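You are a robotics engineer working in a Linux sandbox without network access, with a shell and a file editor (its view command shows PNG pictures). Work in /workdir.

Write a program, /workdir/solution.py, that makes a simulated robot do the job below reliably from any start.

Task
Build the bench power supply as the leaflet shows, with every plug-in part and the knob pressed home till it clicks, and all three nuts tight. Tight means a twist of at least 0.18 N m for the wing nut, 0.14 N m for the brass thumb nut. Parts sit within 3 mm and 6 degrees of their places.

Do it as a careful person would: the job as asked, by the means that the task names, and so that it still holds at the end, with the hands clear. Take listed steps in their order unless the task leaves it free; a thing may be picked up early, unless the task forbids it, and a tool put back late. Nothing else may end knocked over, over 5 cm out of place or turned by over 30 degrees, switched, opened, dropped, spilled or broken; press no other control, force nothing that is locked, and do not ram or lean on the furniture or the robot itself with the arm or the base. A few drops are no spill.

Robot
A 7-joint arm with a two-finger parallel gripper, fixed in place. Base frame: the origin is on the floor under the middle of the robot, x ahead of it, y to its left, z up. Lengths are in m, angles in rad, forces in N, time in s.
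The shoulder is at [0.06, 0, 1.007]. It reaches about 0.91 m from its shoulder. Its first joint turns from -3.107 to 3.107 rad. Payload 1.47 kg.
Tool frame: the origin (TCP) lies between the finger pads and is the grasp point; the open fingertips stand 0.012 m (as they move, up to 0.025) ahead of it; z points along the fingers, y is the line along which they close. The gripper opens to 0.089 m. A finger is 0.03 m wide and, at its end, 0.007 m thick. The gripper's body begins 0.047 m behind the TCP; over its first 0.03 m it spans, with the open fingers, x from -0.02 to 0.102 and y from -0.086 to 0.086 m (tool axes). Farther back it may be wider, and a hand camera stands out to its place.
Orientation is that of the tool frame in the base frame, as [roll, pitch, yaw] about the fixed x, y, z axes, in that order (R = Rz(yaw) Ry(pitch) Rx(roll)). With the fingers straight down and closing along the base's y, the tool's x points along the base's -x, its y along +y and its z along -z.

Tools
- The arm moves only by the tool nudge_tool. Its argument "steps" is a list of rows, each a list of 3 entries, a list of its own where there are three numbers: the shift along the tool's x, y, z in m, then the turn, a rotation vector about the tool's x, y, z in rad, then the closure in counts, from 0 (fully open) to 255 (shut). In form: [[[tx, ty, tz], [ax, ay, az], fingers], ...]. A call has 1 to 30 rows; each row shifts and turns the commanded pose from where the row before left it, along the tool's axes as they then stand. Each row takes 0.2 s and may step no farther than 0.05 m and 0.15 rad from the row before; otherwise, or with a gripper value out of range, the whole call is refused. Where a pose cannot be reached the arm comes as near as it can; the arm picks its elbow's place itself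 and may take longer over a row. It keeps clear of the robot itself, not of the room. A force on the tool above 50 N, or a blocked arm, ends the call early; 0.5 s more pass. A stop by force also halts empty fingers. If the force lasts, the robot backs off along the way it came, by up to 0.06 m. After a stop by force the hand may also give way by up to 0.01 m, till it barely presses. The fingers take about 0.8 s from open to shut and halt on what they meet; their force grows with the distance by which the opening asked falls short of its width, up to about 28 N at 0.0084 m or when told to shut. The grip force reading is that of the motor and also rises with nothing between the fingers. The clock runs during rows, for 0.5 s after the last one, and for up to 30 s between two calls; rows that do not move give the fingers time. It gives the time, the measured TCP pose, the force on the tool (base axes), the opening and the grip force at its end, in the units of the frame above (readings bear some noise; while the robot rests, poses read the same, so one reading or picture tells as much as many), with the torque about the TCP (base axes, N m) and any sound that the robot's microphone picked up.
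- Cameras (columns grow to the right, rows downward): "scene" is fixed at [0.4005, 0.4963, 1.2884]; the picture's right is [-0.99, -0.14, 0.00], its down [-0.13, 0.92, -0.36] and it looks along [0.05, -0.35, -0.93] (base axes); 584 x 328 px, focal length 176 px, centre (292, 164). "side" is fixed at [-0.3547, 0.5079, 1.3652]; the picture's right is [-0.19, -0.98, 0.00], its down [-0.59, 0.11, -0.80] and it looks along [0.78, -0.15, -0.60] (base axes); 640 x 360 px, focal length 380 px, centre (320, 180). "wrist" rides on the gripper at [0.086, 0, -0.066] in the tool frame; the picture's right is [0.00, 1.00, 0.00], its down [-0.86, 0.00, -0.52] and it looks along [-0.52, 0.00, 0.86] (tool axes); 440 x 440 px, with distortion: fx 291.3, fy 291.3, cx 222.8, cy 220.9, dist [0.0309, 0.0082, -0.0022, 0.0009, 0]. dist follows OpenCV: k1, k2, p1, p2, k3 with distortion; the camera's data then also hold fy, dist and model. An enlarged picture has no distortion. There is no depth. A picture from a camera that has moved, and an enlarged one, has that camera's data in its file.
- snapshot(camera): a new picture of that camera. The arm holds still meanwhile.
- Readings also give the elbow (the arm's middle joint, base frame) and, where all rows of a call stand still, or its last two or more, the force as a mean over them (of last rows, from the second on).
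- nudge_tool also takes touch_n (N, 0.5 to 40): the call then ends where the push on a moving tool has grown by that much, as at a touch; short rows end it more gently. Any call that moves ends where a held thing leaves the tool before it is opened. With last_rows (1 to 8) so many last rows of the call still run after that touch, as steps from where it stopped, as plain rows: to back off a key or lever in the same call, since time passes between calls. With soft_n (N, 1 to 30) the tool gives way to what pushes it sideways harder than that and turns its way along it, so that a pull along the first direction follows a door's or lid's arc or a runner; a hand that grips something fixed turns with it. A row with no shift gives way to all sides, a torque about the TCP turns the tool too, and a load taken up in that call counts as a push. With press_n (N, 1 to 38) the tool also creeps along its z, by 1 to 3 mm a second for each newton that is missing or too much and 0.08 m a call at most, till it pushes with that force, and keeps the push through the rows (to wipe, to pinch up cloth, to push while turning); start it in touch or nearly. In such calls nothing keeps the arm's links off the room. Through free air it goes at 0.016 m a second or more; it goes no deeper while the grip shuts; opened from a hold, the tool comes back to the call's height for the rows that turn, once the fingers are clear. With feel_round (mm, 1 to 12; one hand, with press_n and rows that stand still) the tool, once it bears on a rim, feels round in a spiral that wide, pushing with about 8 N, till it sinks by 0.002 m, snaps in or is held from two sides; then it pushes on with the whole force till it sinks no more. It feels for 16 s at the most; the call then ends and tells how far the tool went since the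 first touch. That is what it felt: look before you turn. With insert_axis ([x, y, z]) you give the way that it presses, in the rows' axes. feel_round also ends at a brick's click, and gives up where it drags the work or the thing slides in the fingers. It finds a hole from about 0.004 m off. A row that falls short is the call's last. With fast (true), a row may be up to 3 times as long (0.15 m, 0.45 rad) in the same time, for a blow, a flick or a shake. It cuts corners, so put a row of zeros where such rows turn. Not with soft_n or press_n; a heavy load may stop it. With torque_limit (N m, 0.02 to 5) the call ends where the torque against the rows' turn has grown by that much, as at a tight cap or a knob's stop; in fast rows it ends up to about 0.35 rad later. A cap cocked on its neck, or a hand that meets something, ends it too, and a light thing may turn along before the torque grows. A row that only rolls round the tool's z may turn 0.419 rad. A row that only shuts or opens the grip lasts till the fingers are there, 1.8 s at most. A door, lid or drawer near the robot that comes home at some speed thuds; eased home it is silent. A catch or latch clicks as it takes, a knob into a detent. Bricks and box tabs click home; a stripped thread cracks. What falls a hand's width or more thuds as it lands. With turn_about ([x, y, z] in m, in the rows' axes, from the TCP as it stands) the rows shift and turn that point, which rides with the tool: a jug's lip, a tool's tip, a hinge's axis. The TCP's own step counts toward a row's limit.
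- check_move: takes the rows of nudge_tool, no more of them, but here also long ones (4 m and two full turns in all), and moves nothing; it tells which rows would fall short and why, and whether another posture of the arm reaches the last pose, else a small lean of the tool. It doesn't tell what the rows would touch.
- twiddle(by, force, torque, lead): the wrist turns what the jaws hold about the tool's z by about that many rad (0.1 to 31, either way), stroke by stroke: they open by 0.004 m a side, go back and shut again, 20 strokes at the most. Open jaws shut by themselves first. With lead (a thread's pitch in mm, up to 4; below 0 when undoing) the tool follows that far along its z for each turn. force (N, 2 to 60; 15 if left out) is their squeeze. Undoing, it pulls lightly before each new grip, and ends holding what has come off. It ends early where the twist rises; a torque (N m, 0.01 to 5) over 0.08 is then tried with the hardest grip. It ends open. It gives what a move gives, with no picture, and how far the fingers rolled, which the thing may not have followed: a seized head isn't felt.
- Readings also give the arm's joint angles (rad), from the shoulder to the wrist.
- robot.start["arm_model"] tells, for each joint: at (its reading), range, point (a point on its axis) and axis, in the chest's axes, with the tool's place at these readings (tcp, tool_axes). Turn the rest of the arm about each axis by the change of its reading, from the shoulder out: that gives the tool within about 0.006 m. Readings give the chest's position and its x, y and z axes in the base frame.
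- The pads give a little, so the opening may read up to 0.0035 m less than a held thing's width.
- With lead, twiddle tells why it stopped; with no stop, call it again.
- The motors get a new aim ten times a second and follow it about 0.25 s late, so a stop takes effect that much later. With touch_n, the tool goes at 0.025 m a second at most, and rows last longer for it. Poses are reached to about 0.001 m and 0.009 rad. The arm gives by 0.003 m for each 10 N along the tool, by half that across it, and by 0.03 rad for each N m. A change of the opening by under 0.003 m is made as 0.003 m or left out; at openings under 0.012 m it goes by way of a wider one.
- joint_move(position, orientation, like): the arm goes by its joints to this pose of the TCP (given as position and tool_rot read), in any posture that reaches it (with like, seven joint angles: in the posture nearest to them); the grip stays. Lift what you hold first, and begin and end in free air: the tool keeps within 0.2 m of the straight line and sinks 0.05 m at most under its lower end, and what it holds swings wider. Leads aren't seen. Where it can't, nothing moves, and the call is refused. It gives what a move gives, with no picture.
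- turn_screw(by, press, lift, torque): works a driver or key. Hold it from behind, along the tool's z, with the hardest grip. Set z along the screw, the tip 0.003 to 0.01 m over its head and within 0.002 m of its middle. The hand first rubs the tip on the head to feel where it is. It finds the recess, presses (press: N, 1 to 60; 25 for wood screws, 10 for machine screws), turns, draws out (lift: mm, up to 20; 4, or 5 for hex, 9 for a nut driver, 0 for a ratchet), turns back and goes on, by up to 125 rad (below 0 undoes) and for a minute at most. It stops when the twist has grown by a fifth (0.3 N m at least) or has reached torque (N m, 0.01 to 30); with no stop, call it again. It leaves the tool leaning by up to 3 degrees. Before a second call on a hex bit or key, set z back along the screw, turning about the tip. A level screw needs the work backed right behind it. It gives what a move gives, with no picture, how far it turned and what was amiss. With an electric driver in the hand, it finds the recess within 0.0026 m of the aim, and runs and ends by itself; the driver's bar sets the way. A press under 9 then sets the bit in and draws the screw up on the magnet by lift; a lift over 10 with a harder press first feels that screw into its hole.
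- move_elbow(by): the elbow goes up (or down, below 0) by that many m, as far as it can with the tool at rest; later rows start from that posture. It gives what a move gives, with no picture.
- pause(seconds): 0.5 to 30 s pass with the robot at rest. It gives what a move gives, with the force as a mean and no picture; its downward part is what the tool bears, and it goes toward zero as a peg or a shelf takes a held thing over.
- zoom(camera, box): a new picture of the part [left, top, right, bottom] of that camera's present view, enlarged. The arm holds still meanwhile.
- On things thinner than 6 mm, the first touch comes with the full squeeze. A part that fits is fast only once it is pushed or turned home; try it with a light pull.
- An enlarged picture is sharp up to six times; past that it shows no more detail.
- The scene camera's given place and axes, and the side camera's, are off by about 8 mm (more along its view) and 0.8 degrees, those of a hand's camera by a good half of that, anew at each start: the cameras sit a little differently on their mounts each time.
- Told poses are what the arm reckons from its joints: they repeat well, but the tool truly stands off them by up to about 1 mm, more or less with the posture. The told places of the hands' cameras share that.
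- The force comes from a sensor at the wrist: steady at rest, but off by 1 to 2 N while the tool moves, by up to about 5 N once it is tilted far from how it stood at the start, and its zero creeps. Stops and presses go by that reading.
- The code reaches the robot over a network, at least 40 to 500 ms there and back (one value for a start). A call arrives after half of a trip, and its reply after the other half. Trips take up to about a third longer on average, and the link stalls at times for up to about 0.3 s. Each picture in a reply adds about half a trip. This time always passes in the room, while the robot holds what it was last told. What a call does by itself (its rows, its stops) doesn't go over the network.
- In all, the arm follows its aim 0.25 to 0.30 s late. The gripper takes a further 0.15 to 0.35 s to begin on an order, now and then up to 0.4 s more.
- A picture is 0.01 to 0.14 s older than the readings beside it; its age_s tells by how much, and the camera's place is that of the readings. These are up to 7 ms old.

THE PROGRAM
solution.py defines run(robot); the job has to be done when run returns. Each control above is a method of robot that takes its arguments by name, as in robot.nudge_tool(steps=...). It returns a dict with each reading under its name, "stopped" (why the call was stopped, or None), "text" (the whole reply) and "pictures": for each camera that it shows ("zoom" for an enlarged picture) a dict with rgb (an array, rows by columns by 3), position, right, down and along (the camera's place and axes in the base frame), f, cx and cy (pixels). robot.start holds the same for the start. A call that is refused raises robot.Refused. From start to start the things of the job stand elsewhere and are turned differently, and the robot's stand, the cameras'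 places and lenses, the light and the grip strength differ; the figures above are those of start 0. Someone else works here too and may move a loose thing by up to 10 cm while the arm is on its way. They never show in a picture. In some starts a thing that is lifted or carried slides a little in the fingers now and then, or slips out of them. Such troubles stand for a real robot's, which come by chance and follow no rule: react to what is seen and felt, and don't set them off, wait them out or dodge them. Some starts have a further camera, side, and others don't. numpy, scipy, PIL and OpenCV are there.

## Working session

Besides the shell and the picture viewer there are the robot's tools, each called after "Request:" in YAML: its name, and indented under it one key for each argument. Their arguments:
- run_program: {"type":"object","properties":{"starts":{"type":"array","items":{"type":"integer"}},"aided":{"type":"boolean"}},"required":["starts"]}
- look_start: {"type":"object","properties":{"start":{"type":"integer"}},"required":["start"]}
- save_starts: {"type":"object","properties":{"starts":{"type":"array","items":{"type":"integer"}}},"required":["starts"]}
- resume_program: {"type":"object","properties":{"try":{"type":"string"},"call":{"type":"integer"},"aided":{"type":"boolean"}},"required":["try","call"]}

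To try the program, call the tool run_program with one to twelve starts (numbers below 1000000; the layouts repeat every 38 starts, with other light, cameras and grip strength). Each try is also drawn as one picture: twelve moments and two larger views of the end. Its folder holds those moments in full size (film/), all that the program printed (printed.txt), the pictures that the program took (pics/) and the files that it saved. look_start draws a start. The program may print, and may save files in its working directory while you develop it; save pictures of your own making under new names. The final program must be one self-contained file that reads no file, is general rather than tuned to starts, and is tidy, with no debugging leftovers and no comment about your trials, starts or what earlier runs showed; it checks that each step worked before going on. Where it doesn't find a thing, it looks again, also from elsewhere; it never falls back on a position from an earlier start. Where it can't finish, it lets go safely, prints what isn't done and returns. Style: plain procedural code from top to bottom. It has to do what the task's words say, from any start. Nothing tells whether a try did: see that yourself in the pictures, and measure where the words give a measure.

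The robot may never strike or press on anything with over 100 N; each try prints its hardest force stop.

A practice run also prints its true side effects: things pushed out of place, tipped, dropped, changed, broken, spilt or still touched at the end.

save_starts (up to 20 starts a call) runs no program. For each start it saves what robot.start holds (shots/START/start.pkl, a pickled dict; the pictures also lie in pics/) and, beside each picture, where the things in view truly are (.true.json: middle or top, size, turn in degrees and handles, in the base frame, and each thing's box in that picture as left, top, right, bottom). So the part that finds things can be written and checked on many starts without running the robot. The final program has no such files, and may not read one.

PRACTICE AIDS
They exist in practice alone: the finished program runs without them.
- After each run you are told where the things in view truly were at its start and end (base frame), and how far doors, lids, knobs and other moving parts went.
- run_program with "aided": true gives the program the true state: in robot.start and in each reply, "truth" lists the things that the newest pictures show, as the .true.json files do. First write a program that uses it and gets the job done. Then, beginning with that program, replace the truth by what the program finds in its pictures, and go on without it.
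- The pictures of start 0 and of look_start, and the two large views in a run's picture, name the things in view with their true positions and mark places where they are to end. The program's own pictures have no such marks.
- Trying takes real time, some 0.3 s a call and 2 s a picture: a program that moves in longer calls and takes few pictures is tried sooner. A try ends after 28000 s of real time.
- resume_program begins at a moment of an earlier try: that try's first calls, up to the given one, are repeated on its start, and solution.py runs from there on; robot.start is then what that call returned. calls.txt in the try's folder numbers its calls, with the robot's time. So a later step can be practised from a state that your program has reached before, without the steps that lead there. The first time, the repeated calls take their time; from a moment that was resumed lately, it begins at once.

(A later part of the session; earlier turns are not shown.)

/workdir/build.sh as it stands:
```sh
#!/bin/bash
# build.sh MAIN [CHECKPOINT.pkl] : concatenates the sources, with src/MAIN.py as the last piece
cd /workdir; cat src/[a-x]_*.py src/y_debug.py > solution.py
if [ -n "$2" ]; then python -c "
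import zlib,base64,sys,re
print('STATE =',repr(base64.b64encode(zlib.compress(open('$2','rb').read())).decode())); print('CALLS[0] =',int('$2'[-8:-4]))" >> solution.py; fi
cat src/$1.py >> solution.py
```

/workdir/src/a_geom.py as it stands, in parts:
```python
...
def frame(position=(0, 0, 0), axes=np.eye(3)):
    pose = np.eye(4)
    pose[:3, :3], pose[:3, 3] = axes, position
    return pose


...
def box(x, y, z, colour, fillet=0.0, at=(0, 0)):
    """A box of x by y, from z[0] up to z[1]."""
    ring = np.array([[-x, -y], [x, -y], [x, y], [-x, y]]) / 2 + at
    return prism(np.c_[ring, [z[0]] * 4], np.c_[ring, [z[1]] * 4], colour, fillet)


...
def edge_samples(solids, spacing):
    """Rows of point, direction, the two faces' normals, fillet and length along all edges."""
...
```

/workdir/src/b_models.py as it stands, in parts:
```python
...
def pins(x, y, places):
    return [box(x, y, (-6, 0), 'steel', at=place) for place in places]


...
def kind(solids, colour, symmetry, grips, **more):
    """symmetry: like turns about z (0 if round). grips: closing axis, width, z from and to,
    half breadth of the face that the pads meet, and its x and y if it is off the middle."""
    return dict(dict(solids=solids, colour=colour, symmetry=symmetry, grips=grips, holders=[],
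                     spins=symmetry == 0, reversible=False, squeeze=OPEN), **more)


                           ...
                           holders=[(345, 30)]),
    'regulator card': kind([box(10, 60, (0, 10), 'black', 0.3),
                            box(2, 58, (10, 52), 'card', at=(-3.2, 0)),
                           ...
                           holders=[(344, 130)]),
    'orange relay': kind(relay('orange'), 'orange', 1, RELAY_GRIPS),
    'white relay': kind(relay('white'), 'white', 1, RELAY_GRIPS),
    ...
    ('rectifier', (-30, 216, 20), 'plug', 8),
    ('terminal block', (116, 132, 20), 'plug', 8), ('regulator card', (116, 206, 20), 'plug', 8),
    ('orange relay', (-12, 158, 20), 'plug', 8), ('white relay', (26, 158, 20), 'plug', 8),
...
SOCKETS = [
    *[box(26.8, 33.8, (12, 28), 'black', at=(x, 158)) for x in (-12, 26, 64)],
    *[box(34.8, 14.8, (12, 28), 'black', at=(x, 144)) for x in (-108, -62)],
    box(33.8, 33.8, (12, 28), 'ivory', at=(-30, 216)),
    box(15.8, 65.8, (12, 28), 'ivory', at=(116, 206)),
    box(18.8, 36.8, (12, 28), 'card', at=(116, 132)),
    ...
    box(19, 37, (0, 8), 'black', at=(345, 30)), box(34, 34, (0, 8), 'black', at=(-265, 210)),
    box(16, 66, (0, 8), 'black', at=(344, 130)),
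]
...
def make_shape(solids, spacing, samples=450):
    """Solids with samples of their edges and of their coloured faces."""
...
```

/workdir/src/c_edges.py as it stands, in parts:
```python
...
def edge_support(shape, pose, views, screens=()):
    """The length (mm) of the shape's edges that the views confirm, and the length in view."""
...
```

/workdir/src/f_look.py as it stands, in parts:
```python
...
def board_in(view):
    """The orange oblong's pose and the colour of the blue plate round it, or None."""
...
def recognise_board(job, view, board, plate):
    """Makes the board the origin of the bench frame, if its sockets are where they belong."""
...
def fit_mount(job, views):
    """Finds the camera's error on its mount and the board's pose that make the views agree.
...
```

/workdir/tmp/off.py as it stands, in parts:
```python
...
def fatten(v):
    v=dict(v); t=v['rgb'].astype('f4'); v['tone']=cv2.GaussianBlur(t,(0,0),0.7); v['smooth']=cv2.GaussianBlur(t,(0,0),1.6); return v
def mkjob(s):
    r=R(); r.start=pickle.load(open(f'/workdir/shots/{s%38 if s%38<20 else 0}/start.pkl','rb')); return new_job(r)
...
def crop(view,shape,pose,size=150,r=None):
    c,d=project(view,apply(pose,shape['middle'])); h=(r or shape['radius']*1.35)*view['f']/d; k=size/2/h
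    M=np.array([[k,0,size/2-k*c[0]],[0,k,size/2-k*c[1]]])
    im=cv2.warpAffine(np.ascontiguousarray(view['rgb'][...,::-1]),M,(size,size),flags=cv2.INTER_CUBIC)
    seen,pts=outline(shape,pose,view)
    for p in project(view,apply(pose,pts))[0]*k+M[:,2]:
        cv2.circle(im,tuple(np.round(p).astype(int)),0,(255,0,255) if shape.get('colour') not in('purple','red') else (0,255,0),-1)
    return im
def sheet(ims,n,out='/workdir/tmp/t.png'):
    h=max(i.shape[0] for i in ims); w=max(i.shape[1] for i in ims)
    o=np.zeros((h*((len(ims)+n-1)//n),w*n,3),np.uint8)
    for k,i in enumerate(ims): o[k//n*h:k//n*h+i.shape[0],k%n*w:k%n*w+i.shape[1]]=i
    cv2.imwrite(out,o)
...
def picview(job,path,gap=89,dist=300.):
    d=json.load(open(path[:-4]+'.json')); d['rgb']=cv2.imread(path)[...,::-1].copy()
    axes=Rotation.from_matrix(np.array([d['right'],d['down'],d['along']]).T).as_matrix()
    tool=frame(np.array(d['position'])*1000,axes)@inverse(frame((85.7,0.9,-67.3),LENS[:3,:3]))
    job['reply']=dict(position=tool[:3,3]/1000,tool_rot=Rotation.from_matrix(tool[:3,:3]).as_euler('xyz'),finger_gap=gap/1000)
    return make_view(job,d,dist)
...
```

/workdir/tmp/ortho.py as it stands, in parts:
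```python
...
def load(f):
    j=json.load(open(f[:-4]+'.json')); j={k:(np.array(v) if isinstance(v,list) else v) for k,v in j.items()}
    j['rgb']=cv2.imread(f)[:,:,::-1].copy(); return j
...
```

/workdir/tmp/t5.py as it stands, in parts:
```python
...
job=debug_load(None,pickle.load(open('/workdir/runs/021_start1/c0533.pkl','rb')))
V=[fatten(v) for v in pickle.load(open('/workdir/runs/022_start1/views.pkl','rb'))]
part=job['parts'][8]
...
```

```bash
cd /workdir && cat src/g_plan.py src/h_hand.py src/y_debug.py src/z_exp.py src/z_survey.py
```

```text
# ---------------------------------------------------------------- choosing a move
# A move is one grasp that takes a part from where it is to a goal; risks add up, 0.1 is small.

STRAIGHT, SLIGHT, STEEP = (0,), (-28, -14, 14, 28), (-60, -52, -45, -37, -30, 30, 37, 45, 52, 60)
SLACKS = np.array([3.5, 1.8])
HOVER = 95.0


def spun(shape, pose):
    """The poses, turned about the part's axis, that are as good as this one."""
    step = 15 if shape['spins'] else 360 // shape['symmetry']
    return [pose @ frame(axes=turn(UP, angle)) for angle in range(0, 360, step)]


def rest_of(part):
    """The axis of the part that points up, and the like poses of the part that have it so."""
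    shape, pose = part['shape'], part['pose']
    flip = frame(shape['middle'], turn((0, 1, 0), 180)) @ frame(-shape['middle'])
    if shape['reversible'] and pose[2, 2] < 0:
        pose = pose @ flip
    if shape['spins'] and abs(pose[2, 2]) < 0.7:
        pose = pose @ frame(axes=turn(UP, -np.degrees(np.arctan2(pose[2, 0], pose[2, 1]))))
    side = np.abs(pose[2, :3]).argmax()
    up = np.eye(3)[side] * np.sign(pose[2, side])
    if side == 2:
        return up, spun(shape, pose) if shape['symmetry'] == 0 else [pose]
    return up, [pose, pose @ flip] if shape['reversible'] else [pose]


def grasps(shape, up, leans):
    """For each orientation of the hand: the width, tool poses in the part's frame, their risks."""
    for number, (axis, width, low, high, breadth, *at) in enumerate(shape['grips']):
        closing = np.eye(3)['xyz'.index(axis)]
        centre = np.r_[at or (0, 0), (low + high) / 2]
        extent = np.array([breadth, breadth, (high - low) / 2]) * (1 - closing)
        face = lattice(*[np.linspace(-e, e, 25)[1::2] if e else [0] for e in extent])
        size = 2 * np.linalg.norm(extent)
        for lean in leans if abs(closing @ up) < 0.5 else ():
            ahead = turn(closing, lean) @ -up
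            for side in (closing,) if abs(up[2]) and not shape['symmetry'] else (closing, -closing):
                axes = np.array([np.cross(side, ahead), side, ahead]).T
                local, reach = face @ axes, np.abs(ahead) @ extent
                tips = lattice(np.arange(-18, 19, 3), [0], np.arange(-reach, reach + 4, 1 + reach / 20))
                inset = np.minimum(14.5 - np.abs(local[:, 0] - tips[:, :1]), tips[:, 2:] - 1 - local[:, 2])
                hold = size * np.clip(inset / 1.5, 0, 1).mean(1) ** (1 / np.count_nonzero(extent))
                slipping = np.exp(-hold / min(4.5, size / 4))
                risks = slipping + 0.01 * number ** 3 + (2e-4 if lean in STEEP else 1e-3) * tips[:, 0] ** 2
                places = tips - UP * tip_depth(width)
                behind = ((shape['corners'] - centre) @ ahead).min() - places[:, 2]
                good = (risks < 0.4) & (behind > -42) & (np.abs(slipping - np.roll(slipping, 1)) > 5e-4)
                if good.any():
                    yield width, np.array([frame(centre + axes @ p, axes) for p in places[good]]), risks[good]


def crowding(maps, poses, width, slack):
    """The risk, at each tool pose, that the hand meets something."""
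    fingers, shape, poses = finger_points(width, width + 2 * slack), poses.shape[:-2], poses.reshape(-1, 4, 4)
    room = headroom(maps[MARGINS[0]], poses, fingers[fingers[:, 2] > fingers[:, 2].max() - 0.1][::3])
    for heights, points in ((maps[9.0], BODY_POINTS), (maps[MARGINS[0]], fingers)):
        room[room > 0] = headroom(heights, poses[room > 0], points)
    free = room > 0
    if free.any():
        room[free] = np.max([np.minimum(m, 2 * headroom(maps[m], poses[free], fingers)) for m in MARGINS], 0)
    return np.where(room > 0.5, np.exp(-np.abs(room) / 0.8) + 0.035 * (SLACKS[0] - slack), np.inf).reshape(shape)


def reachable(job, tool, known):
    """Whether the arm reaches the pose and a place above it; known keeps the answers."""
    key = (*np.round(tool[:3, :3].ravel() * 20), *np.round(tool[:3, 3] / 25))
    if key not in known:
        known[key] = all(posture(job, raised(tool, h)) is not None for h in (0, HOVER))
    return known[key]


def moves_to(job, part, maps, goals, leans):
    """The moves to any of the goals (pose, risk, drop and purpose of each), the least risky first."""
    shape, (up, starts) = part['shape'], rest_of(part)
    ends = np.array([raised(goal['pose'], goal['drop']) for goal in goals])
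    normal = starts[0][:3, :3] @ up
    way_in = [frame(normal * h) for h in ((0, 7, 15, 25) if normal[2] < 0.995 else (0,))]
    hand, options = tool_pose(job)[:3, :3], []
    for width, tools, risks in grasps(shape, up, leans):
        usable = np.flatnonzero(ends[:, 2, :3] @ tools[0][:3, 2] < -0.47)
        if len(usable) == 0:
            continue
        taking = np.array(starts)[:, None] @ tools
        first = np.array([np.max([crowding(maps, way @ taking, width, slack) for way in way_in], 0)
                          for slack in SLACKS])
        open_to = np.flatnonzero(np.isfinite(first).any((0, 1)))
        if len(open_to):
            leaving = ends[usable, None] @ tools[open_to]
            last = np.array([crowding(maps, leaving, width, slack) for slack in SLACKS])
            total = (first.min(0)[:, None, open_to] + last.min(0) + risks[open_to])
            for i, j in np.argwhere(np.isfinite(total).any(2)):
                k, goal = total[i, j].argmin(), goals[usable[j]]
                tool = taking[i, open_to[k]]
                turning = sum(3 - np.trace(tool[:3, :3].T @ other) for other in (hand, hand, leaving[j, k, :3, :3]))
                options.append(dict(
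                    goal, part=part, width=width, normal=normal, tool=tool, end=leaving[j, k],
                    pose=goal['pose'] @ inverse(starts[i]) @ part['pose'],
                    risk=total[i, j, k] + goal['risk'] + 0.002 * turning + 0.06 * (leans == SLIGHT),
                    gaps=width + 2 * SLACKS[[first[:, i, open_to[k]].argmin(), last[:, j, k].argmin()]]))
    known = {}
    return (move for move in sorted(options, key=lambda m: m['risk'])
            if reachable(job, move['tool'], known) and reachable(job, move['end'], known))


def free_spots(job, part, maps, count=4):
    """Places on the bare plate, clear of other things and handy for the arm, with their room."""
    heights = maps[MARGINS[0]]
    room = np.minimum(cv2.distanceTransform((heights < 0.5).astype('u1'), cv2.DIST_L2, 5),
                      2 * cv2.distanceTransform((heights > -0.5).astype('u1'), cv2.DIST_L2, 5))
    places = lattice(np.arange(-390, 390, 6), np.arange(-40, 260, 6), [0])
    room = height_at(room, places)
    reach = np.linalg.norm((places - shoulder(job))[:, :2], axis=1)
    worth = (np.minimum(room, 55) - 0.03 * np.linalg.norm(places - middle_of(part), axis=1)
             - 0.2 * np.maximum(np.abs(reach - 500) - 130, 0))
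    spots = []
    for _ in range(count):
        best = worth.argmax()
        spots.append((places[best], room[best]))
        worth[np.linalg.norm(places - places[best], axis=1) < 70] = -np.inf
    return spots


def resting_goals(job, part, maps, rests, purpose, risk):
    """Goals on the bare plate, with the part turned by one of the rests."""
    shape, goals = part['shape'], []
    for rest in rests:
        points = (shape['corners'] - shape['middle']) @ rest.T
        radius, height = np.linalg.norm(points[:, :2], axis=1).max(), np.ptp(points[:, 2])
        drops = (0.0, 3.0, 5.5) if height < 0.9 * 2 * radius else (0.0,)
        for place, room in free_spots(job, part, maps):
            outward = np.degrees(np.arctan2(*(place - shoulder(job))[1::-1]))
            goals += [dict(pose=frame(place - UP * points[:, 2].min(), turn(UP, outward + yaw) @ rest)
                           @ frame(-shape['middle']), drop=drop, purpose=purpose, name=(*place, yaw),
                           risk=risk + 0.01 * drop + np.exp((radius + 4 - room) / 5))
                      for yaw in range(0, 360, 45) for drop in drops if room > radius + 4]
    return goals


def onward_goals(job, part, maps):
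    """Goals that bring the part nearer to being mounted, each lot with the hand's leans for it."""
    shape, up = part['shape'], rest_of(part)[0]
    drops, lift = ((0.0,), part['entry']) if part['fixing'] == 'screw' else ((0.0, 2.0, 4.0), 0)
    seats = [dict(pose=raised(pose, lift), drop=drop, purpose='mount', risk=0.012 * drop + 0.1 * (up[2] < 0.5))
             for pose in spun(shape, job['board'] @ part['seat']) for drop in drops]
    if up[2] > 0.5:
        return [(seats, STRAIGHT), (seats if part['fixing'] != 'screw' else [], SLIGHT)]
    if up[2] < -0.5:
        return [(resting_goals(job, part, maps, resting_turns(shape)[2:4], 'turn', 0.0), STEEP)]
    holders = [dict(pose=pose, drop=drop, purpose='hold', risk=0.12 + 0.012 * drop)
               for x, y in shape['holders'] for pose in spun(shape, frame((x, y, 8))) for drop in (0.0, 2.0)
               if headroom(maps[3.0], pose, shape['body']) > -0.5]
    if shape['holders']:
        return [(seats + holders, STEEP)]
    return [(resting_goals(job, part, maps, [np.eye(3)], 'turn', 0.0), STEEP)]


def least_risky(job, part, maps, lots):
    best = dict(risk=np.inf)
    for goals, leans in lots:
        if goals and best['risk'] > 0.17:
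            best = min(best, next(moves_to(job, part, maps, goals, leans), best), key=lambda m: m['risk'])
    return best


def onward_move(job, part, maps):
    return least_risky(job, part, maps, onward_goals(job, part, maps))


def shifting_move(job, part, maps, tried=()):
    """The best move that puts the part on a free spot with the same side up."""
    goals = resting_goals(job, part, maps, [swing(rest_of(part)[0] + 1e-9, UP)], 'shift', 0.1)
    goals = [goal for goal in goals if goal['name'] not in tried]
    return least_risky(job, part, maps, [(goals, STRAIGHT), (goals, SLIGHT)])


def choose_move(job, part):
    """The next move for a part: onward, else to a better spot, else one that clears its way."""
    maps = height_maps(job, part)
    best, tried = onward_move(job, part, maps), []
    while best['risk'] > 0.35 and len(tried) < 6:
        move = shifting_move(job, part, maps, tried)
        if move['risk'] >= best['risk']:
            break
        tried.append(move['name'])
        after = onward_move(job, dict(part, pose=move['pose']), maps)['risk']
        best = min(best, dict(move, risk=move['risk'] + max(after - 0.15, 0)), key=lambda m: m['risk'])
    neighbours = sorted((p for p in others(job, part) if p['pose'] is not None and not p['placed']),
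                        key=lambda p: np.linalg.norm(middle_of(p) - middle_of(part)) - p['shape']['radius'])
    for other in neighbours[:3]:
        move = shifting_move(job, other, height_maps(job, other)) if best['risk'] > 0.5 else best
        if move['risk'] < best['risk']:
            trial = dict(job, parts=[dict(p, pose=move['pose']) if p is other else p for p in job['parts']])
            maps = height_maps(trial, part)
            after = min(onward_move(trial, part, maps)['risk'], shifting_move(trial, part, maps)['risk'] + 0.1)
            best = min(best, dict(move, risk=move['risk'] + after), key=lambda m: m['risk'])
    if not np.isfinite(best['risk']):
        raise Setback('there is no room to take hold of it')
    return best


# ---------------------------------------------------------------- taking and placing

def creep(job, pose, back, heights, touch=4.0):
    """Closes in on a pose by stages, from the side of back, until the tool touches something.
    Gives how far short of the pose the tool stands, and whether it touched."""
    for height in heights:
        goal = shifted(pose, back * height)
        stride = np.clip(np.linalg.norm((goal - tool_pose(job))[:3, 3]) / 5, 1.0, 4.0)
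        stopped = nudge(job, rows_through(job, [goal], stride), touch_n=touch)
        debug('  creep', height, np.round((tool_pose(job) - goal)[:3, 3], 2), np.round(np.degrees(rotation_vector(tool_pose(job)[:3, :3] @ goal[:3, :3].T)), 2), job['reply']['ft_force'], stopped and stopped[:45])
        if stopped:
            break
        mend_aim(job, 0.6)
    return float((tool_pose(job) - pose)[:3, 3] @ back), bool(stopped)


def look_closely(job, move):
    """Finds the part anew on the way down to it."""
    part = move['part']
    middle, radius = middle_of(part), part['shape']['radius']
    job['gap'] = move['gaps'][0]
    above = shifted(move['tool'], 25 * move['normal'])
    go(job, raised(above, HOVER - 25), height_maps(job))
    views = [look(job, middle, radius + 40)]
    travel(job, raised(above, 22))
    views.append(look(job, middle, radius + 12))
    found = find_part(job, part, views, middle[:2] - 35, middle[:2] + 35)
    debug_found('close', job, part, found, views)
    if not convincing(found):
        part['pose'] = None
        raise Setback('it is not where it was seen')
    part['pose'] = found['pose']
    set_on_floor(job, part)


def approach(job, part):
    """Brings the hand over the part, or over one in its way; gives the move."""
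    move = choose_move(job, part)
    for _ in range(3):
        debug_move(move)
        look_closely(job, move)
        planned, move = move, choose_move(job, part)
        change = inverse(planned['tool']) @ move['tool']
        if move['part'] is planned['part'] and np.linalg.norm(change[:3, 3]) < 25 and np.trace(change[:3, :3]) > 2.8:
            debug_move(move)
            return move
    look_closely(job, move)
    return move


def take(job, move):
    """Grips the part and lifts it clear."""
    part, normal, width = move['part'], move['normal'], move['width']
    tool, pose = move['tool'], part['pose']
    low_wing = part['name'] == 'wing nut' and abs(pose[2, 2]) < 0.7
    top = (apply(pose, part['shape']['corners']) @ normal).max()
    depth = top - (apply(tool, finger_points(width, move['gaps'][0])) @ normal).min()
    job['gap'] = move['gaps'][0]
    travel(job, shifted(tool, normal * (depth + 12)))
    short, touched = creep(job, tool, normal, (depth + 4, 3, -6 if low_wing else 0), 3.0)
    if short > 3:
        raise Setback(f'a finger met something {short:.0f} mm short of the grasp')
    if touched and not low_wing:
        travel(job, shifted(job['aim'], normal))
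    gap = set_gap(job, width - part['shape']['squeeze'])
    debug('  grip', width, gap, job['reply']['grip_force'], job['reply']['ft_force'], 'short', round(short, 2), touched)
    if not width - 4.5 < gap < width + 2.5:
        set_gap(job, move['gaps'][0])
        raise Setback(f'the fingers closed to {gap:.0f} mm instead of {width:.0f} mm')
    job['held'], job['in hand'] = part, inverse(tool_pose(job)) @ pose
    job['in hand'][1, 3] = (inverse(tool) @ pose)[1, 3]
    travel(job, shifted(job['aim'], normal * 14), stride=5.0)


def check_hold(job):
    """Measures how the held part sits between the pads, in case it has slid."""
    part, tool, before = job['held'], tool_pose(job), job['in hand']
    shape, middle = part['shape'], apply(before, part['shape']['middle'])
    view, sight = look(job, apply(tool, middle), shape['radius'] + 10), unit(middle - LENS[:3, 3])

    def slide(pose, start):
        change = inverse(tool) @ pose @ inverse(start)
        return apply(change, middle) - middle, rotation_vector(change)

    def rate(x, z, pitch):
        start = frame(middle + (x, 0, z), turn((0, 1, 0), pitch)) @ frame(-middle) @ before

        def between_pads(pose):
            shift, spin = slide(pose, start)
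            return np.r_[2 * shift @ sight, shift[1], spin * (100, 15, 100)]

        pose = fit_edges(shape, tool @ start, [view], (2.0, 1.3, 0.8, 0.5, 0.4), belief=between_pads)
        confirmed, length = edge_support(shape, pose, [view])
        shift, spin = slide(pose, before)
        oddness = np.linalg.norm(tool[:3, :3] @ shift * (0.02, 0.02, 0.008)) + 0.25 * np.linalg.norm(spin)
        return dict(pose=pose, edges=confirmed / (length + 1), worth=confirmed / (length + 1) - oddness, colour=0, flat=True)

    found = kept = rate(0, 0, 0)
    for step in (3.0, 7.0):
        if found['edges'] < 0.84 - 0.03 * step:
            guesses = lattice([-step, 0, step], [-step, 0, step], [-3 * step, 0, 3 * step])
            found = max([found] + [rate(*guess) for guess in guesses], key=lambda f: f['worth'])
    job['in hand'] = inverse(tool) @ found['pose']
    debug_found('held' + ('' if found is kept else '*%.2f' % kept['edges']), job, part, found, [view], tool @ before, tool)
    return found


def local_error(job, shape, pose):
    """How a fixed shape is seen to lie from here, against where it is thought to be."""
    view, middle = look(job), tool_pose(job)[:3, 3]
    screens = solids_of(others(job))
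    if job['held']:
        screens += moved(job['held']['shape']['solids'], tool_pose(job) @ job['in hand'])

    def belief(other):
        error = other @ inverse(pose)
        return np.r_[(apply(error, middle) - middle) * 0.5, rotation_vector(error) * (1000, 1000, 100)]

    found = fit_edges(shape, pose, [view], (3.0, 2.0, 1.4, 1.0, 0.7), screens, belief)
    error = found @ inverse(pose)
    debug('  local', np.round(apply(error, middle) - middle, 2), np.round(np.degrees(rotation_vector(error)), 2), np.round(edge_support(shape, found, [view], screens)))
    debug_shot('local', view, shape, found, screens)
    return error


def release(job, gap):
    """Opens the fingers and lifts them clear of the part."""
    part = job['held']
    part['pose'], job['held'] = tool_pose(job) @ job['in hand'], None
    set_gap(job, gap)
    top = apply(part['pose'], part['shape']['corners'])[:, 2].max()
    rise = top + 8 - apply(tool_pose(job), finger_points(gap, gap))[:, 2].min()
    travel(job, raised(job['aim'], max(rise, 8)), stride=8.0)


def set_down(job, move):
    """Stands or lays the held part on the plate."""
    go(job, raised(move['end'], 16), height_maps(job))
    check_hold(job)
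    end = raised(move['pose'], move['drop']) @ inverse(job['in hand'])
    short, touched = creep(job, end, UP, (5, -3))
    debug('  down', round(short, 2), touched)
    if short > 4:
        raise Setback(f'it met something {short:.0f} mm above the plate')
    release(job, move['gaps'][1])
    set_on_floor(job, move['part'])


def press(job, force, rows=6, **options):
    """Pushes straight down and eases off again; gives whether a click was heard."""
    down = (-job['aim'][2, :3]).tolist()
    nudge(job, still(job, rows), press_n=force, insert_axis=down, **options)
    debug_rep(job, 'press %s %s' % (force, options))
    heard = job['reply']['text']
    nudge(job, still(job, 5), press_n=2, insert_axis=down)
    debug_rep(job, 'ease')
    return 'click' in heard


def insert(job, move):
    """Lowers the held part onto its stud or into its socket or holder."""
    part, holding = move['part'], move['purpose'] == 'hold'
    entry = 6.0 if holding else 0.0 if part['fixing'] == 'screw' else part['entry']
    pins = 0.0 if holding else -part['shape']['corners'][:, 2].min()
    go(job, raised(move['end'], entry + pins + 10 - move['drop']), height_maps(job))
    check_hold(job)
    error = local_error(job, job['holders'], frame()) if holding else local_error(job, job['sockets'], job['board'])
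    end = error @ move['pose'] @ inverse(job['in hand'])
    travel(job, raised(end, entry + pins + 8))
    short, touched = creep(job, end, UP, (entry + pins + 4, entry + 2, move['drop'] or -1.5))
    debug('  in', round(short, 2), touched, np.round((inverse(error) @ tool_pose(job) @ job['in hand'])[:3, 3], 2))
    return short, touched, end, error


import pickle, time, zlib, base64
LOGF, SHOTS, CALLS = [], [], [0]
np.set_printoptions(suppress=True, precision=2, linewidth=200)
def debug(*a):
    if not LOGF: LOGF.append(open('log.txt', 'w'))
    print('%4d' % CALLS[0], *a, file=LOGF[0], flush=True)
def slim(v):
    return {k: x for k, x in v.items() if k in ('rgb', 'f', 'told', 'camera', 'centre', 'screens', 'range')}
class Counted:
    def __init__(self, robot): self.r = robot; self.start = robot.start; self.Refused = robot.Refused
    def __getattr__(self, name):
        def call(**k):
            CALLS[0] += 1
            r = getattr(self.r, name)(**k)
            with open('calls_full.txt', 'a') as f: print(CALLS[0], name, {a: (b if a != 'steps' else len(b)) for a, b in k.items()}, '\n   ', ' | '.join(r['text'].split('\n')), file=f)
            return r
        return call
def debug_lean(t):
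    return '%d%s' % (degrees_between(t[:3, 2], -UP), 'h' if t[2, 0] > 0.05 else 'l' if t[2, 0] < -0.05 else '')
def debug_move(m):
    debug(' move', m['part']['name'], m['purpose'], '%.2f' % m['risk'], debug_lean(m['tool']), debug_lean(m['end']), 'w', m['width'], 'drop', m['drop'], m['gaps'], 'tcp in part', apply(inverse(m['part']['pose']), m['tool'][:3, 3]), 'to', m['pose'][:3, 3])
def debug_rep(job, tag):
    r = job['reply']; t = tool_pose(job)
    debug('  ', tag, (t @ job['in hand'] if job['held'] else t)[:3, 3], 'aim', (job['aim'] - t)[:3, 3], r['ft_force'], r['wrist_torque'], r['finger_gap'], [l[:150] for l in r['text'].split('\n')[12:] if not l.startswith('chest')])
def debug_shot(tag, view, shape, pose, screens=(), whole=True):
    size = 220
    c, d = project(view, apply(pose, shape['middle'])); h = shape['radius'] * 1.3 * view['f'] / d
    if whole: c, h = np.array([220, 220]), 220
    k = size / 2 / h; M = np.array([[k, 0, size / 2 - k * c[0]], [0, k, size / 2 - k * c[1]]])
    im = cv2.warpAffine(np.ascontiguousarray(view['rgb'][..., ::-1]), M, (size, size), flags=cv2.INTER_CUBIC)
    pts = outline(shape, pose, view, [*screens, *view['screens']])[1]
    for p in project(view, apply(pose, pts))[0] * k + M[:, 2]:
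        cv2.circle(im, tuple(np.round(p).astype(int).tolist()), 0, (255, 0, 255) if shape.get('colour') not in ('purple', 'red', 'rubber') else (0, 255, 0), -1)
    t = '%d %s' % (CALLS[0], tag); cv2.putText(im, t, (2, 11), 0, 0.4, (0, 0, 0), 2); cv2.putText(im, t, (2, 11), 0, 0.4, (0, 255, 255), 1)
    SHOTS.append(1); cv2.imwrite('s%03d_%s.jpg' % (len(SHOTS), tag.split()[0].split('*')[0]), im, [1, 92])
def debug_found(tag, job, part, found, views, before=None, axes=None):
    if found is None: return debug(' ', tag, part['name'], 'NONE')
    pose = found['pose']; before = part['pose'] if before is None else before; m = apply(pose, part['shape']['middle'])
    A = np.eye(3) if axes is None else axes[:3, :3]
    change = '' if before is None else ((m - apply(before, part['shape']['middle'])) @ A, np.degrees(rotation_vector(pose[:3, :3] @ before[:3, :3].T)) @ A)
    debug(' ', tag, part['name'], 'c%.2f e%.2f' % (found['colour'], found['edges']), '' if found['flat'] else 'LEAN', m, 'up', pose[2, :3], *change)
    vs = sorted(seeing(views, m), key=lambda v: -v['f'] / v['range'] if tag != 'survey' else np.abs(project(v, m)[0] - 220).max())
    if vs: debug_shot('%s %.2f %.2f' % (tag, found['colour'], found['edges']), vs[0], part['shape'], pose, whole=False)
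    if tag != 'survey': pickle.dump(dict(views=[slim(v) for v in views], state=debug_state(job), index=[p is part for p in job['parts']].index(True), found=found, before=before, tool=tool_pose(job)), open('v%04d_%s.pkl' % (CALLS[0], tag.split('*')[0]), 'wb'))
def debug_state(job):
    s = {k: v for k, v in job.items() if k not in ('robot', 'parts', 'held', 'sockets', 'holders', 'ground', 'skyline', 'floor', 'lens', 'reply')}
    s['lens'] = dict({k: v for k, v in job['lens'].items() if k in ('f', 'cx', 'cy')}, rgb=np.zeros((440, 1), 'u1'))
    s['reply'] = {k: v for k, v in job['reply'].items() if k != 'pictures'}
    s['parts'] = [{k: p[k] for k in p if k not in ('shape', 'seat', 'entry', 'fixing')} for p in job['parts']]
    s['held'] = next((i for i, p in enumerate(job['parts']) if p is job['held']), None)
    return s
def debug_save(job, tag=''):
    debug('CHECKPOINT', tag, 'clock %.0f cpu %.0f' % (job['reply']['clock'], time.process_time())); pickle.dump(debug_state(job), open('c%04d.pkl' % CALLS[0], 'wb'))
def debug_load(robot, s):
    if isinstance(s, str): s = pickle.loads(zlib.decompress(base64.b64decode(s)))
    ground = draw_heights(np.full(MAP_SIZE, DESK_TOP, 'f4'), GROUND + FURNITURE)
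    job = dict(s, robot=robot, parts=make_parts(), sockets=make_shape(SOCKETS, 2.5, 3000), holders=make_shape(HOLDERS, 2.0, 1500), ground=ground, skyline=widen(ground, 45))
    for p, q in zip(job['parts'], s['parts']): p.update(q)
    job['held'] = None if s['held'] is None else job['parts'][s['held']]; job['floor'] = floor_of(job); job.setdefault('aim', tool_pose(job))
    return job
STATE = None
def run(robot):
    robot = Counted(robot)
    job = debug_load(robot, STATE)
    part = job['parts'][8]; S = np.array([116, 206, 42.]); V = []
    maps = height_maps(job)
    for b, s in ((0, 0), (-90, 55), (90, 50), (180, 30), (-130, 45)):
        go_to_see(job, S, 200, b, s, maps); V.append(slim(look(job, S, 48)))
    move = dict(part=part, tool=part['pose'] @ frame((1.3, 8, 54.3), turn(UP, 90) @ turn((0, 1, 0), 180)), normal=UP, gaps=(20, 20), width=11)
    if posture(job, move['tool']) is None: move['tool'] = move['tool'] @ frame(axes=turn(UP, 180))
    job['gap'] = 20; go(job, raised(move['tool'], 40), maps); take(job, move)
    travel(job, raised(job['aim'], 60))
    T = job['bench'] @ tool_pose(job) @ job['in hand']
    for k, yaw in enumerate((0, 60)):
        travel(job, job['aim'] @ frame(axes=turn(UP, yaw)))
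        for cam in ('scene', 'side'):
            p = robot.start['pictures'].get(cam) or robot.snapshot(camera=cam)['pictures'][cam]
            d = apply(T, (0, 0, 20)) / 1000 - np.array(p['position']); u = p['cx'] + p['f'] * (d @ p['right']) / (d @ p['along']); v = p['cy'] + p['f'] * (d @ p['down']) / (d @ p['along'])
            h = p['f'] * 0.07 / (d @ p['along'])
            cv2.imwrite(f'x_{cam}{k}.png', robot.zoom(camera=cam, box=[int(u - 1.7 * h), int(v - h), int(u + 1.7 * h), int(v + h)])['pictures']['zoom']['rgb'][..., ::-1])
    pickle.dump(V, open('views.pkl', 'wb'))
    S = np.array([116, 206, 25.]); job['held'] = None
    travel(job, shifted(job['aim'], (60, -40, 0)))
    W = [slim(look(job, S, 48)), slim(look(job, np.array([344, 130, 8.]), 48))]
    pickle.dump(V + W, open('views.pkl', 'wb'))
def run(robot):
    t=time.time()
    job = new_job(robot)
    find_bench(job); debug('bench',np.round(job['bench'][:3,3],1),job['reply']['clock'],time.time()-t,time.process_time())
    calibrate(job); debug(job['reply']['clock'],time.time()-t,time.process_time())
    V = {z: [slim(v) for v in survey_views(job, z)] for z in ('left', 'right')}
    debug(job['reply']['clock'],time.time()-t,time.process_time())
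    maps=height_maps(job)
    go_to_see(job,np.array([0,310,50.]),330,180,20,maps); V['leaf']=[slim(look(job,np.array([150,305,35.]),60))]
    pickle.dump(dict(V=V, bench=job['bench'], mount=job['mount']), open('survey.pkl', 'wb'))
```

```bash
cd /workdir && cat tmp/off.py tmp/t8.py tmp/t7.py tmp/sh.py tmp/t_plan.py; ls runs | tail -8; ls runs/021_start1 | head -80 | tr '\n' ' '
```

```text
# offline helpers
import sys,pickle,glob,json,time,os,numpy as np,cv2
sys.path.insert(0,'/workdir')
import solution as S
from solution import *
np.set_printoptions(suppress=True,precision=2,linewidth=170)
class R: pass
def fatten(v):
    v=dict(v); t=v['rgb'].astype('f4'); v['tone']=cv2.GaussianBlur(t,(0,0),0.7); v['smooth']=cv2.GaussianBlur(t,(0,0),1.6); return v
def mkjob(s):
    r=R(); r.start=pickle.load(open(f'/workdir/shots/{s%38 if s%38<20 else 0}/start.pkl','rb')); return new_job(r)
def overlay(view,items,scale=2,screens=()):
    im=cv2.resize(view['rgb'][...,::-1],None,fx=scale,fy=scale,interpolation=cv2.INTER_CUBIC)
    for shape,pose,*col in items:
        seen,pts=outline(shape,pose,view,screens)
        for p in (project(view,apply(pose,pts))[0]+0.5)*scale-0.5:
            cv2.circle(im,tuple(np.round(p).astype(int)),0 if scale<3 else 1,col[0] if col else (255,0,255),-1)
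    return im
def crop(view,shape,pose,size=150,r=None):
    c,d=project(view,apply(pose,shape['middle'])); h=(r or shape['radius']*1.35)*view['f']/d; k=size/2/h
    M=np.array([[k,0,size/2-k*c[0]],[0,k,size/2-k*c[1]]])
    im=cv2.warpAffine(np.ascontiguousarray(view['rgb'][...,::-1]),M,(size,size),flags=cv2.INTER_CUBIC)
    seen,pts=outline(shape,pose,view)
    for p in project(view,apply(pose,pts))[0]*k+M[:,2]:
        cv2.circle(im,tuple(np.round(p).astype(int)),0,(255,0,255) if shape.get('colour') not in('purple','red') else (0,255,0),-1)
    return im
def sheet(ims,n,out='/workdir/tmp/t.png'):
    h=max(i.shape[0] for i in ims); w=max(i.shape[1] for i in ims)
    o=np.zeros((h*((len(ims)+n-1)//n),w*n,3),np.uint8)
    for k,i in enumerate(ims): o[k//n*h:k//n*h+i.shape[0],k%n*w:k%n*w+i.shape[1]]=i
    cv2.imwrite(out,o)
def label(im,t,y=11):
    cv2.putText(im,t,(2,y),0,0.38,(0,0,0),2); cv2.putText(im,t,(2,y),0,0.38,(0,255,255),1); return im
def picview(job,path,gap=89,dist=300.):
    d=json.load(open(path[:-4]+'.json')); d['rgb']=cv2.imread(path)[...,::-1].copy()
    axes=Rotation.from_matrix(np.array([d['right'],d['down'],d['along']]).T).as_matrix()
    tool=frame(np.array(d['position'])*1000,axes)@inverse(frame((85.7,0.9,-67.3),LENS[:3,:3]))
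    job['reply']=dict(position=tool[:3,3]/1000,tool_rot=Rotation.from_matrix(tool[:3,:3]).as_euler('xyz'),finger_gap=gap/1000)
    return make_view(job,d,dist)
def loadv(f):
    d=pickle.load(open(f,'rb')); job=debug_load(None,d['state']); return d,job,job['parts'][d['index']],[fatten(v) for v in d['views']]
from dims2 import *
# per-socket outer size and place, from the calibration views of several starts
res={}
for d in ('011_start1','010_start2','010_start4','010_start7'):
    d='/workdir/runs/'+d; s=int(d.split('start')[-1]); job=mkjob(s); S.debug=lambda *a:0
    P=sorted(glob.glob(d+'/pics/*zoom.png'))[:14]
    k=max(i for i,p in enumerate(P[:6]) if json.load(open(p[:-4]+'.json'))['f']<310)
    seen=board_in(picview(job,P[k])); recognise_board(job,picview(job,P[k+1],dist=500.),*seen)
    V=[picview(job,p) for p in P[k+2:k+8]]; fit_mount(job,V)
    for i,so in enumerate(SOCKETS[:10]+SOCKETS[12:]):
        sh=make_shape([so],1.0,50) if so['colour']!='mirror' else dict(solids=[so],edges=edge_samples([so],1.0)); c=(so['high'].mean(0)); scr=[o for o in SOCKETS if o is not so and np.linalg.norm(o['high'].mean(0)-c)>3]
        bel=lambda p:np.r_[rotation_vector(p)*5000,p[2,3]*1]
        best=max((fit_edges(sh,frame((dx,dy,0)),V,(1.0,.7,.6),scr,bel) for dx in (-2,-1,0,1,2) for dy in (-1,0,1)),key=lambda p:edge_support(sh,p,V,scr)[0])
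        res.setdefault(i,[c]).append(np.r_[apply(best,c)-c,np.divide(*edge_support(sh,best,V,scr))])
for i,r in res.items(): print(r[0],*r[1:])
V0=pickle.load(open('V0.pkl','rb')); print([ (k,len(v)) for k,v in V0.items()], V0['card'][0].keys())
from off import *
d,job,part,V=loadv(sys.argv[1]); sh=part['shape']; T=d['tool']; b=inverse(T)@d['before']; mid=apply(b,sh['middle'])
rng=np.random.default_rng(0); out=[]
for k in range(150):
    x,z,p=rng.normal(size=3)*(3,3,9)
    s=frame(mid+(x,0,z),turn((0,1,0),p))@frame(-mid)@b
    q=fit_edges(sh,T@s,V,(2,1.3,.8,.5,.4)); c=inverse(T)@q@inverse(b)
    out.append((np.divide(*edge_support(sh,q,V)),apply(c,mid)-mid,np.degrees(rotation_vector(c)),q))
out.sort(key=lambda o:-o[0])
for o in out[:40:4]: print(round(o[0],2),o[1],o[2])
sheet([overlay(V[0],[(sh,q)],1.3,V[0]['screens']) for q in (d['before'],d['found']['pose'],out[0][3])],3)
import sys,glob,cv2,numpy as np
# sh.py RUN [tagfilter] [from] [to] : contact sheet of the debug shots
run=sorted(glob.glob('/workdir/runs/'+sys.argv[1]+'*'))[0]; tags=sys.argv[2].split(',') if len(sys.argv)>2 else ['']
fs=[f for f in sorted(glob.glob(run+'/s*.jpg')) if any(t in f.split('/')[-1] for t in tags)]
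fs=fs[int(sys.argv[3]) if len(sys.argv)>3 else 0:int(sys.argv[4]) if len(sys.argv)>4 else None]
ims=[cv2.imread(f) for f in fs]; n=min(8,len(ims)); o=np.zeros((220*((len(ims)+n-1)//n),220*n,3),'u1')
for k,i in enumerate(ims): o[k//n*220:k//n*220+220,k%n*220:k%n*220+220]=i
cv2.imwrite('/workdir/tmp/t.png',o)
from off import *
def lean(t): 
    return '%d%s'%(degrees_between(t[:3,2],-UP), '' if t[2,2]>-1+0.02 and False else ('h' if t[2,0]>0.05 else 'l' if t[2,0]<-0.05 else ''))
for s in map(int,sys.argv[1:]):
    job=mkjob(s); D=pickle.load(open(f'sv/{s}.pkl','rb')); job.update(D); job['floor']=floor_of(job); job['skyline']=widen(job['ground'],45)
    P=pickle.load(open(f'sv/{s}_poses.pkl','rb'))
    for p,q in zip(job['parts'],P):
        p['pose']=q if q is not None else frame((0,0,10))
        a,b=[headroom(f,p['pose'],p['shape']['hull']) for f in job['floor']]
        if abs(a-b)<0.3 and abs(a)<4 and 'card' not in p['name']: p['pose']=raised(p['pose'],-a)
        if p['name'] in('rubber pad','clamp disc'): p['pose'][2,3]=10
    t=time.process_time(); print('start',s)
    for p in job['parts']:
        o=[]
        for k in range(5):
            t1=time.process_time()
            try: m=choose_move(job,p)
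            except Setback as e: o.append('FAIL'); break
            o.append('%s%s %.2f [%s>%s w%d d%d s%s %.0fs]'%(m['purpose'],'' if m['part'] is p else ':'+m['part']['name'],m['risk'],lean(m['tool']),lean(m['end']),m['width'],m['drop'],''.join('%d'%x for x in (m['gaps']-m['width'])/2),time.process_time()-t1))
            m['part']['pose']=m['pose']
            if m['purpose']=='mount': break
        p['pose']=p['seat']; p['placed']=True
        print('  %-8s'%p['name'][:8],' | '.join(o),flush=True)
    print(time.process_time()-t)
015_start1
016_start1
017_start1
018_start1
019_start1
020_start1
021_start1
022_start1
c0325.pkl c0381.pkl c0437.pkl c0496.pkl c0533.pkl calls.txt calls_full.txt film film.png log.txt pics printed.txt s001_close.jpg s002_held.jpg s003_close.jpg s004_held.jpg s005_close.jpg s006_held.jpg s007_local.jpg s008_held.jpg s009_close.jpg s010_held.jpg s011_close.jpg s012_held.jpg s013_local.jpg s014_held.jpg s015_close.jpg s016_held.jpg s017_close.jpg s018_held.jpg s019_local.jpg s020_held.jpg s021_close.jpg s022_held.jpg s023_local.jpg s024_close.jpg s025_held.jpg s026_local.jpg s027_held.jpg s028_close.jpg s029_held.jpg s030_local.jpg s031_held.jpg solution.py v0253_close.pkl v0264_held.pkl v0274_close.pkl v0286_held.pkl v0296_close.pkl v0307_held.pkl v0323_held.pkl v0331_close.pkl v0342_held.pkl v0352_close.pkl v0363_held.pkl v0379_held.pkl v0387_close.pkl v0398_held.pkl v0408_close.pkl v0419_held.pkl v0435_held.pkl v0443_close.pkl v0454_held.pkl v0467_close.pkl v0478_held.pkl v0494_held.pkl v0502_close.pkl v0513_held.pkl v0531_held.pkl 
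```

```bash
cd /workdir && python - <<'E'
import re
p='src/b_models.py'; s=open(p).read()
a=s.index("    'regulator card': kind("); b=s.index("    'orange relay': kind(")
s=s[:a]+"""    'regulator card': kind([box(13, 60, (0, 10), 'black', 0.3),
                            box(1.6, 58, (10, 52.2), 'card', at=(-3.4, 0)),
                            box(9.2, 26, (18.3, 50.8), 'black', 0.3, at=(2.0, 13.9)),
                            *[box(7.3, 9, (39.3, 49.1), 'blue', 0.7, at=(1.05, y)) for y in (-8.1, -20.1)],
                            box(7.3, 9, (20.3, 30), 'yellow', 0.7, at=(1.05, -15)),
                            *pins(1.6, 17, [(0, 14)]), *pins(1.6, 27, [(0, -13)])],
                           'card', 1, [('x', 10.8, 22, 50.8, 8, 1.2, 7), ('y', 60, 0, 10, 5)],
                           holders=[(345, 130)]),
"""+s[b:]
s=s.replace("box(15.8, 65.8, (12, 28), 'ivory', at=(116, 206))","box(18.8, 65.8, (12, 28), 'ivory', at=(115, 206))")
s=s.replace("box(16, 66, (0, 8), 'black', at=(344, 130))","box(19, 66, (0, 8), 'black', at=(345, 130))")
s=s.replace("('regulator card', (116, 206, 20)","('regulator card', (115, 206, 20)")
open(p,'w').write(s)
E
./build.sh z_survey; cd tmp; cat dims2.py; time python t8.py 2>&1 | sed -n 7,9p
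```

```text
from off import *
def fit_dims(build, x0, cases, names=None, rounds=4, damp=1.0):
    """cases: list of (views, pose). build(x)->solids"""
    x=np.array(x0,float); poses=[p for v,p in cases]
    for r in range(rounds):
        sh=make_shape(build(x),1.0); reach=(1.0,0.7,0.5,0.4,0.4,0.4)[r]
        poses=[fit_edges(sh,p,V,(1.2,0.8,0.5) if r==0 else (reach,reach)) for (V,_),p in zip(cases,poses)]
        M=[[m for m in (match_edges(sh,p,v,reach,v['screens']) for v in V) if m] for (V,_),p in zip(cases,poses)]
        # derivative of edge points wrt dims: nearest sample in perturbed shape
        from scipy.spatial import cKDTree
        D=[]
        for i in range(len(x)):
            y=x.copy(); y[i]+=0.02; e=edge_samples(build(y),1.0); t=cKDTree(np.c_[e[:,:3],e[:,3:12]*3]); d,j=t.query(np.c_[sh['edges'][:,:3],sh['edges'][:,3:12]*3])
            dd=(e[j,:3]-sh['edges'][:,:3]); dd-=sh['edges'][:,3:6]*np.sum(dd*sh['edges'][:,3:6],1)[:,None]; D.append(np.where(np.linalg.norm(dd,axis=1)[:,None]<0.05,dd,0)/0.02)
        D=np.array(D); n=len(x)
        def err(z):
            return np.concatenate([misfit(dict(m,points=m['points']+np.tensordot(z[:n],D[:,m['seen']],1)),p@twist(z[n+6*k:n+6*k+6])) for k,(ms,p) in enumerate(zip(M,poses)) for m in ms])
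        w=np.concatenate([m['strength']*m['length'] for ms in M for m in ms])
        s=solve(err,w,n+6*len(cases),reach,lambda z:np.r_[z[:n]*damp,z[n:]*0.3])
        x+=s[:n]; poses=[p@twist(s[n+6*k:n+6*k+6]) for k,p in enumerate(poses)]
        sh=make_shape(build(x),1.0)
        print(np.round(x,2),[round(np.divide(*edge_support(sh,p,V)),2) for (V,_),p in zip(cases,poses)])
    return x,poses,sh
[115. 206.  28.] [-0.59 -0.04  0.22  0.83] [-0.54 -0.08  0.26  0.85] [-0.62 -0.09  0.11  0.83] [-0.6  -0.    0.13  0.79]
[116. 132.  28.] [-0.04 -0.09  0.12  0.87] [ 0.04 -0.03  0.27  0.88] [-0.04 -0.03  0.29  0.89] [ 0.01 -0.08  0.27  0.83]
[ 20.  216.   24.2] [ 0.05 -0.09 -0.01  0.77] [ 0.06 -0.02 -0.39  0.82] [ 0.02  0.01 -0.26  0.83] [ 0.04 -0.03 -0.39  0.78]
real	0m48.531s
user	0m55.324s
sys	0m0.944s
```

```bash
cd /workdir/tmp; cat > t9.py <<'E'
from dims2 import *
res={}
cases=[]
for d in ('011_start1','010_start2','010_start4'):
    d='/workdir/runs/'+d; s=int(d.split('start')[-1]); job=mkjob(s); S.debug=lambda *a:0
    P=sorted(glob.glob(d+'/pics/*zoom.png'))[:14]
    k=max(i for i,p in enumerate(P[:6]) if json.load(open(p[:-4]+'.json'))['f']<310)
    seen=board_in(picview(job,P[k])); recognise_board(job,picview(job,P[k+1],dist=500.),*seen)
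    V=[picview(job,p) for p in P[k+2:k+8]]; fit_mount(job,V)
    scr=[o for i,o in enumerate(SOCKETS) if i!=6]
    for w in (16.8,17.8,18.8,19.8,20.8):
        o=[]
        for x in np.arange(113,116.6,0.5):
            so=box(w,65.8,(12,28),'ivory',at=(x,206)); sh=dict(solids=[so],edges=edge_samples([so],1.0))
            o.append(np.divide(*edge_support(sh,frame(),V,scr)))
        print(w,np.round(o,2))
so=box(18.8,65.8,(12,28),'ivory',at=(114.5,206)); sh=make_shape([so],1.5,50)
W=[fatten(v) for v in pickle.load(open('/workdir/runs/022_start1/views.pkl','rb'))]
sheet([crop(v,sh,frame(),330) for v in V+W[-2:-1]+W[:1]],4)
E
python t9.py
```

```text
16.8 [0.53 0.76 0.56 0.55 0.55 0.46 0.48 0.48]
17.8 [0.37 0.53 0.8  0.67 0.57 0.53 0.45 0.43]
18.8 [0.32 0.4  0.64 0.82 0.66 0.56 0.48 0.39]
19.8 [0.42 0.43 0.43 0.62 0.8  0.61 0.51 0.45]
20.8 [0.49 0.44 0.41 0.41 0.58 0.76 0.58 0.51]
16.8 [0.51 0.74 0.62 0.65 0.58 0.49 0.53 0.53]
17.8 [0.34 0.52 0.82 0.69 0.65 0.6  0.45 0.46]
18.8 [0.35 0.42 0.59 0.83 0.71 0.61 0.53 0.41]
19.8 [0.49 0.42 0.43 0.61 0.79 0.64 0.57 0.52]
20.8 [0.52 0.5  0.44 0.39 0.55 0.75 0.64 0.58]
16.8 [0.61 0.79 0.61 0.61 0.57 0.47 0.44 0.52]
17.8 [0.42 0.6  0.88 0.69 0.56 0.53 0.44 0.41]
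18.8 [0.36 0.51 0.69 0.83 0.66 0.53 0.51 0.42]
19.8 [0.5  0.44 0.46 0.65 0.81 0.64 0.51 0.45]
20.8 [0.52 0.45 0.4  0.42 0.63 0.78 0.58 0.5 ]
```

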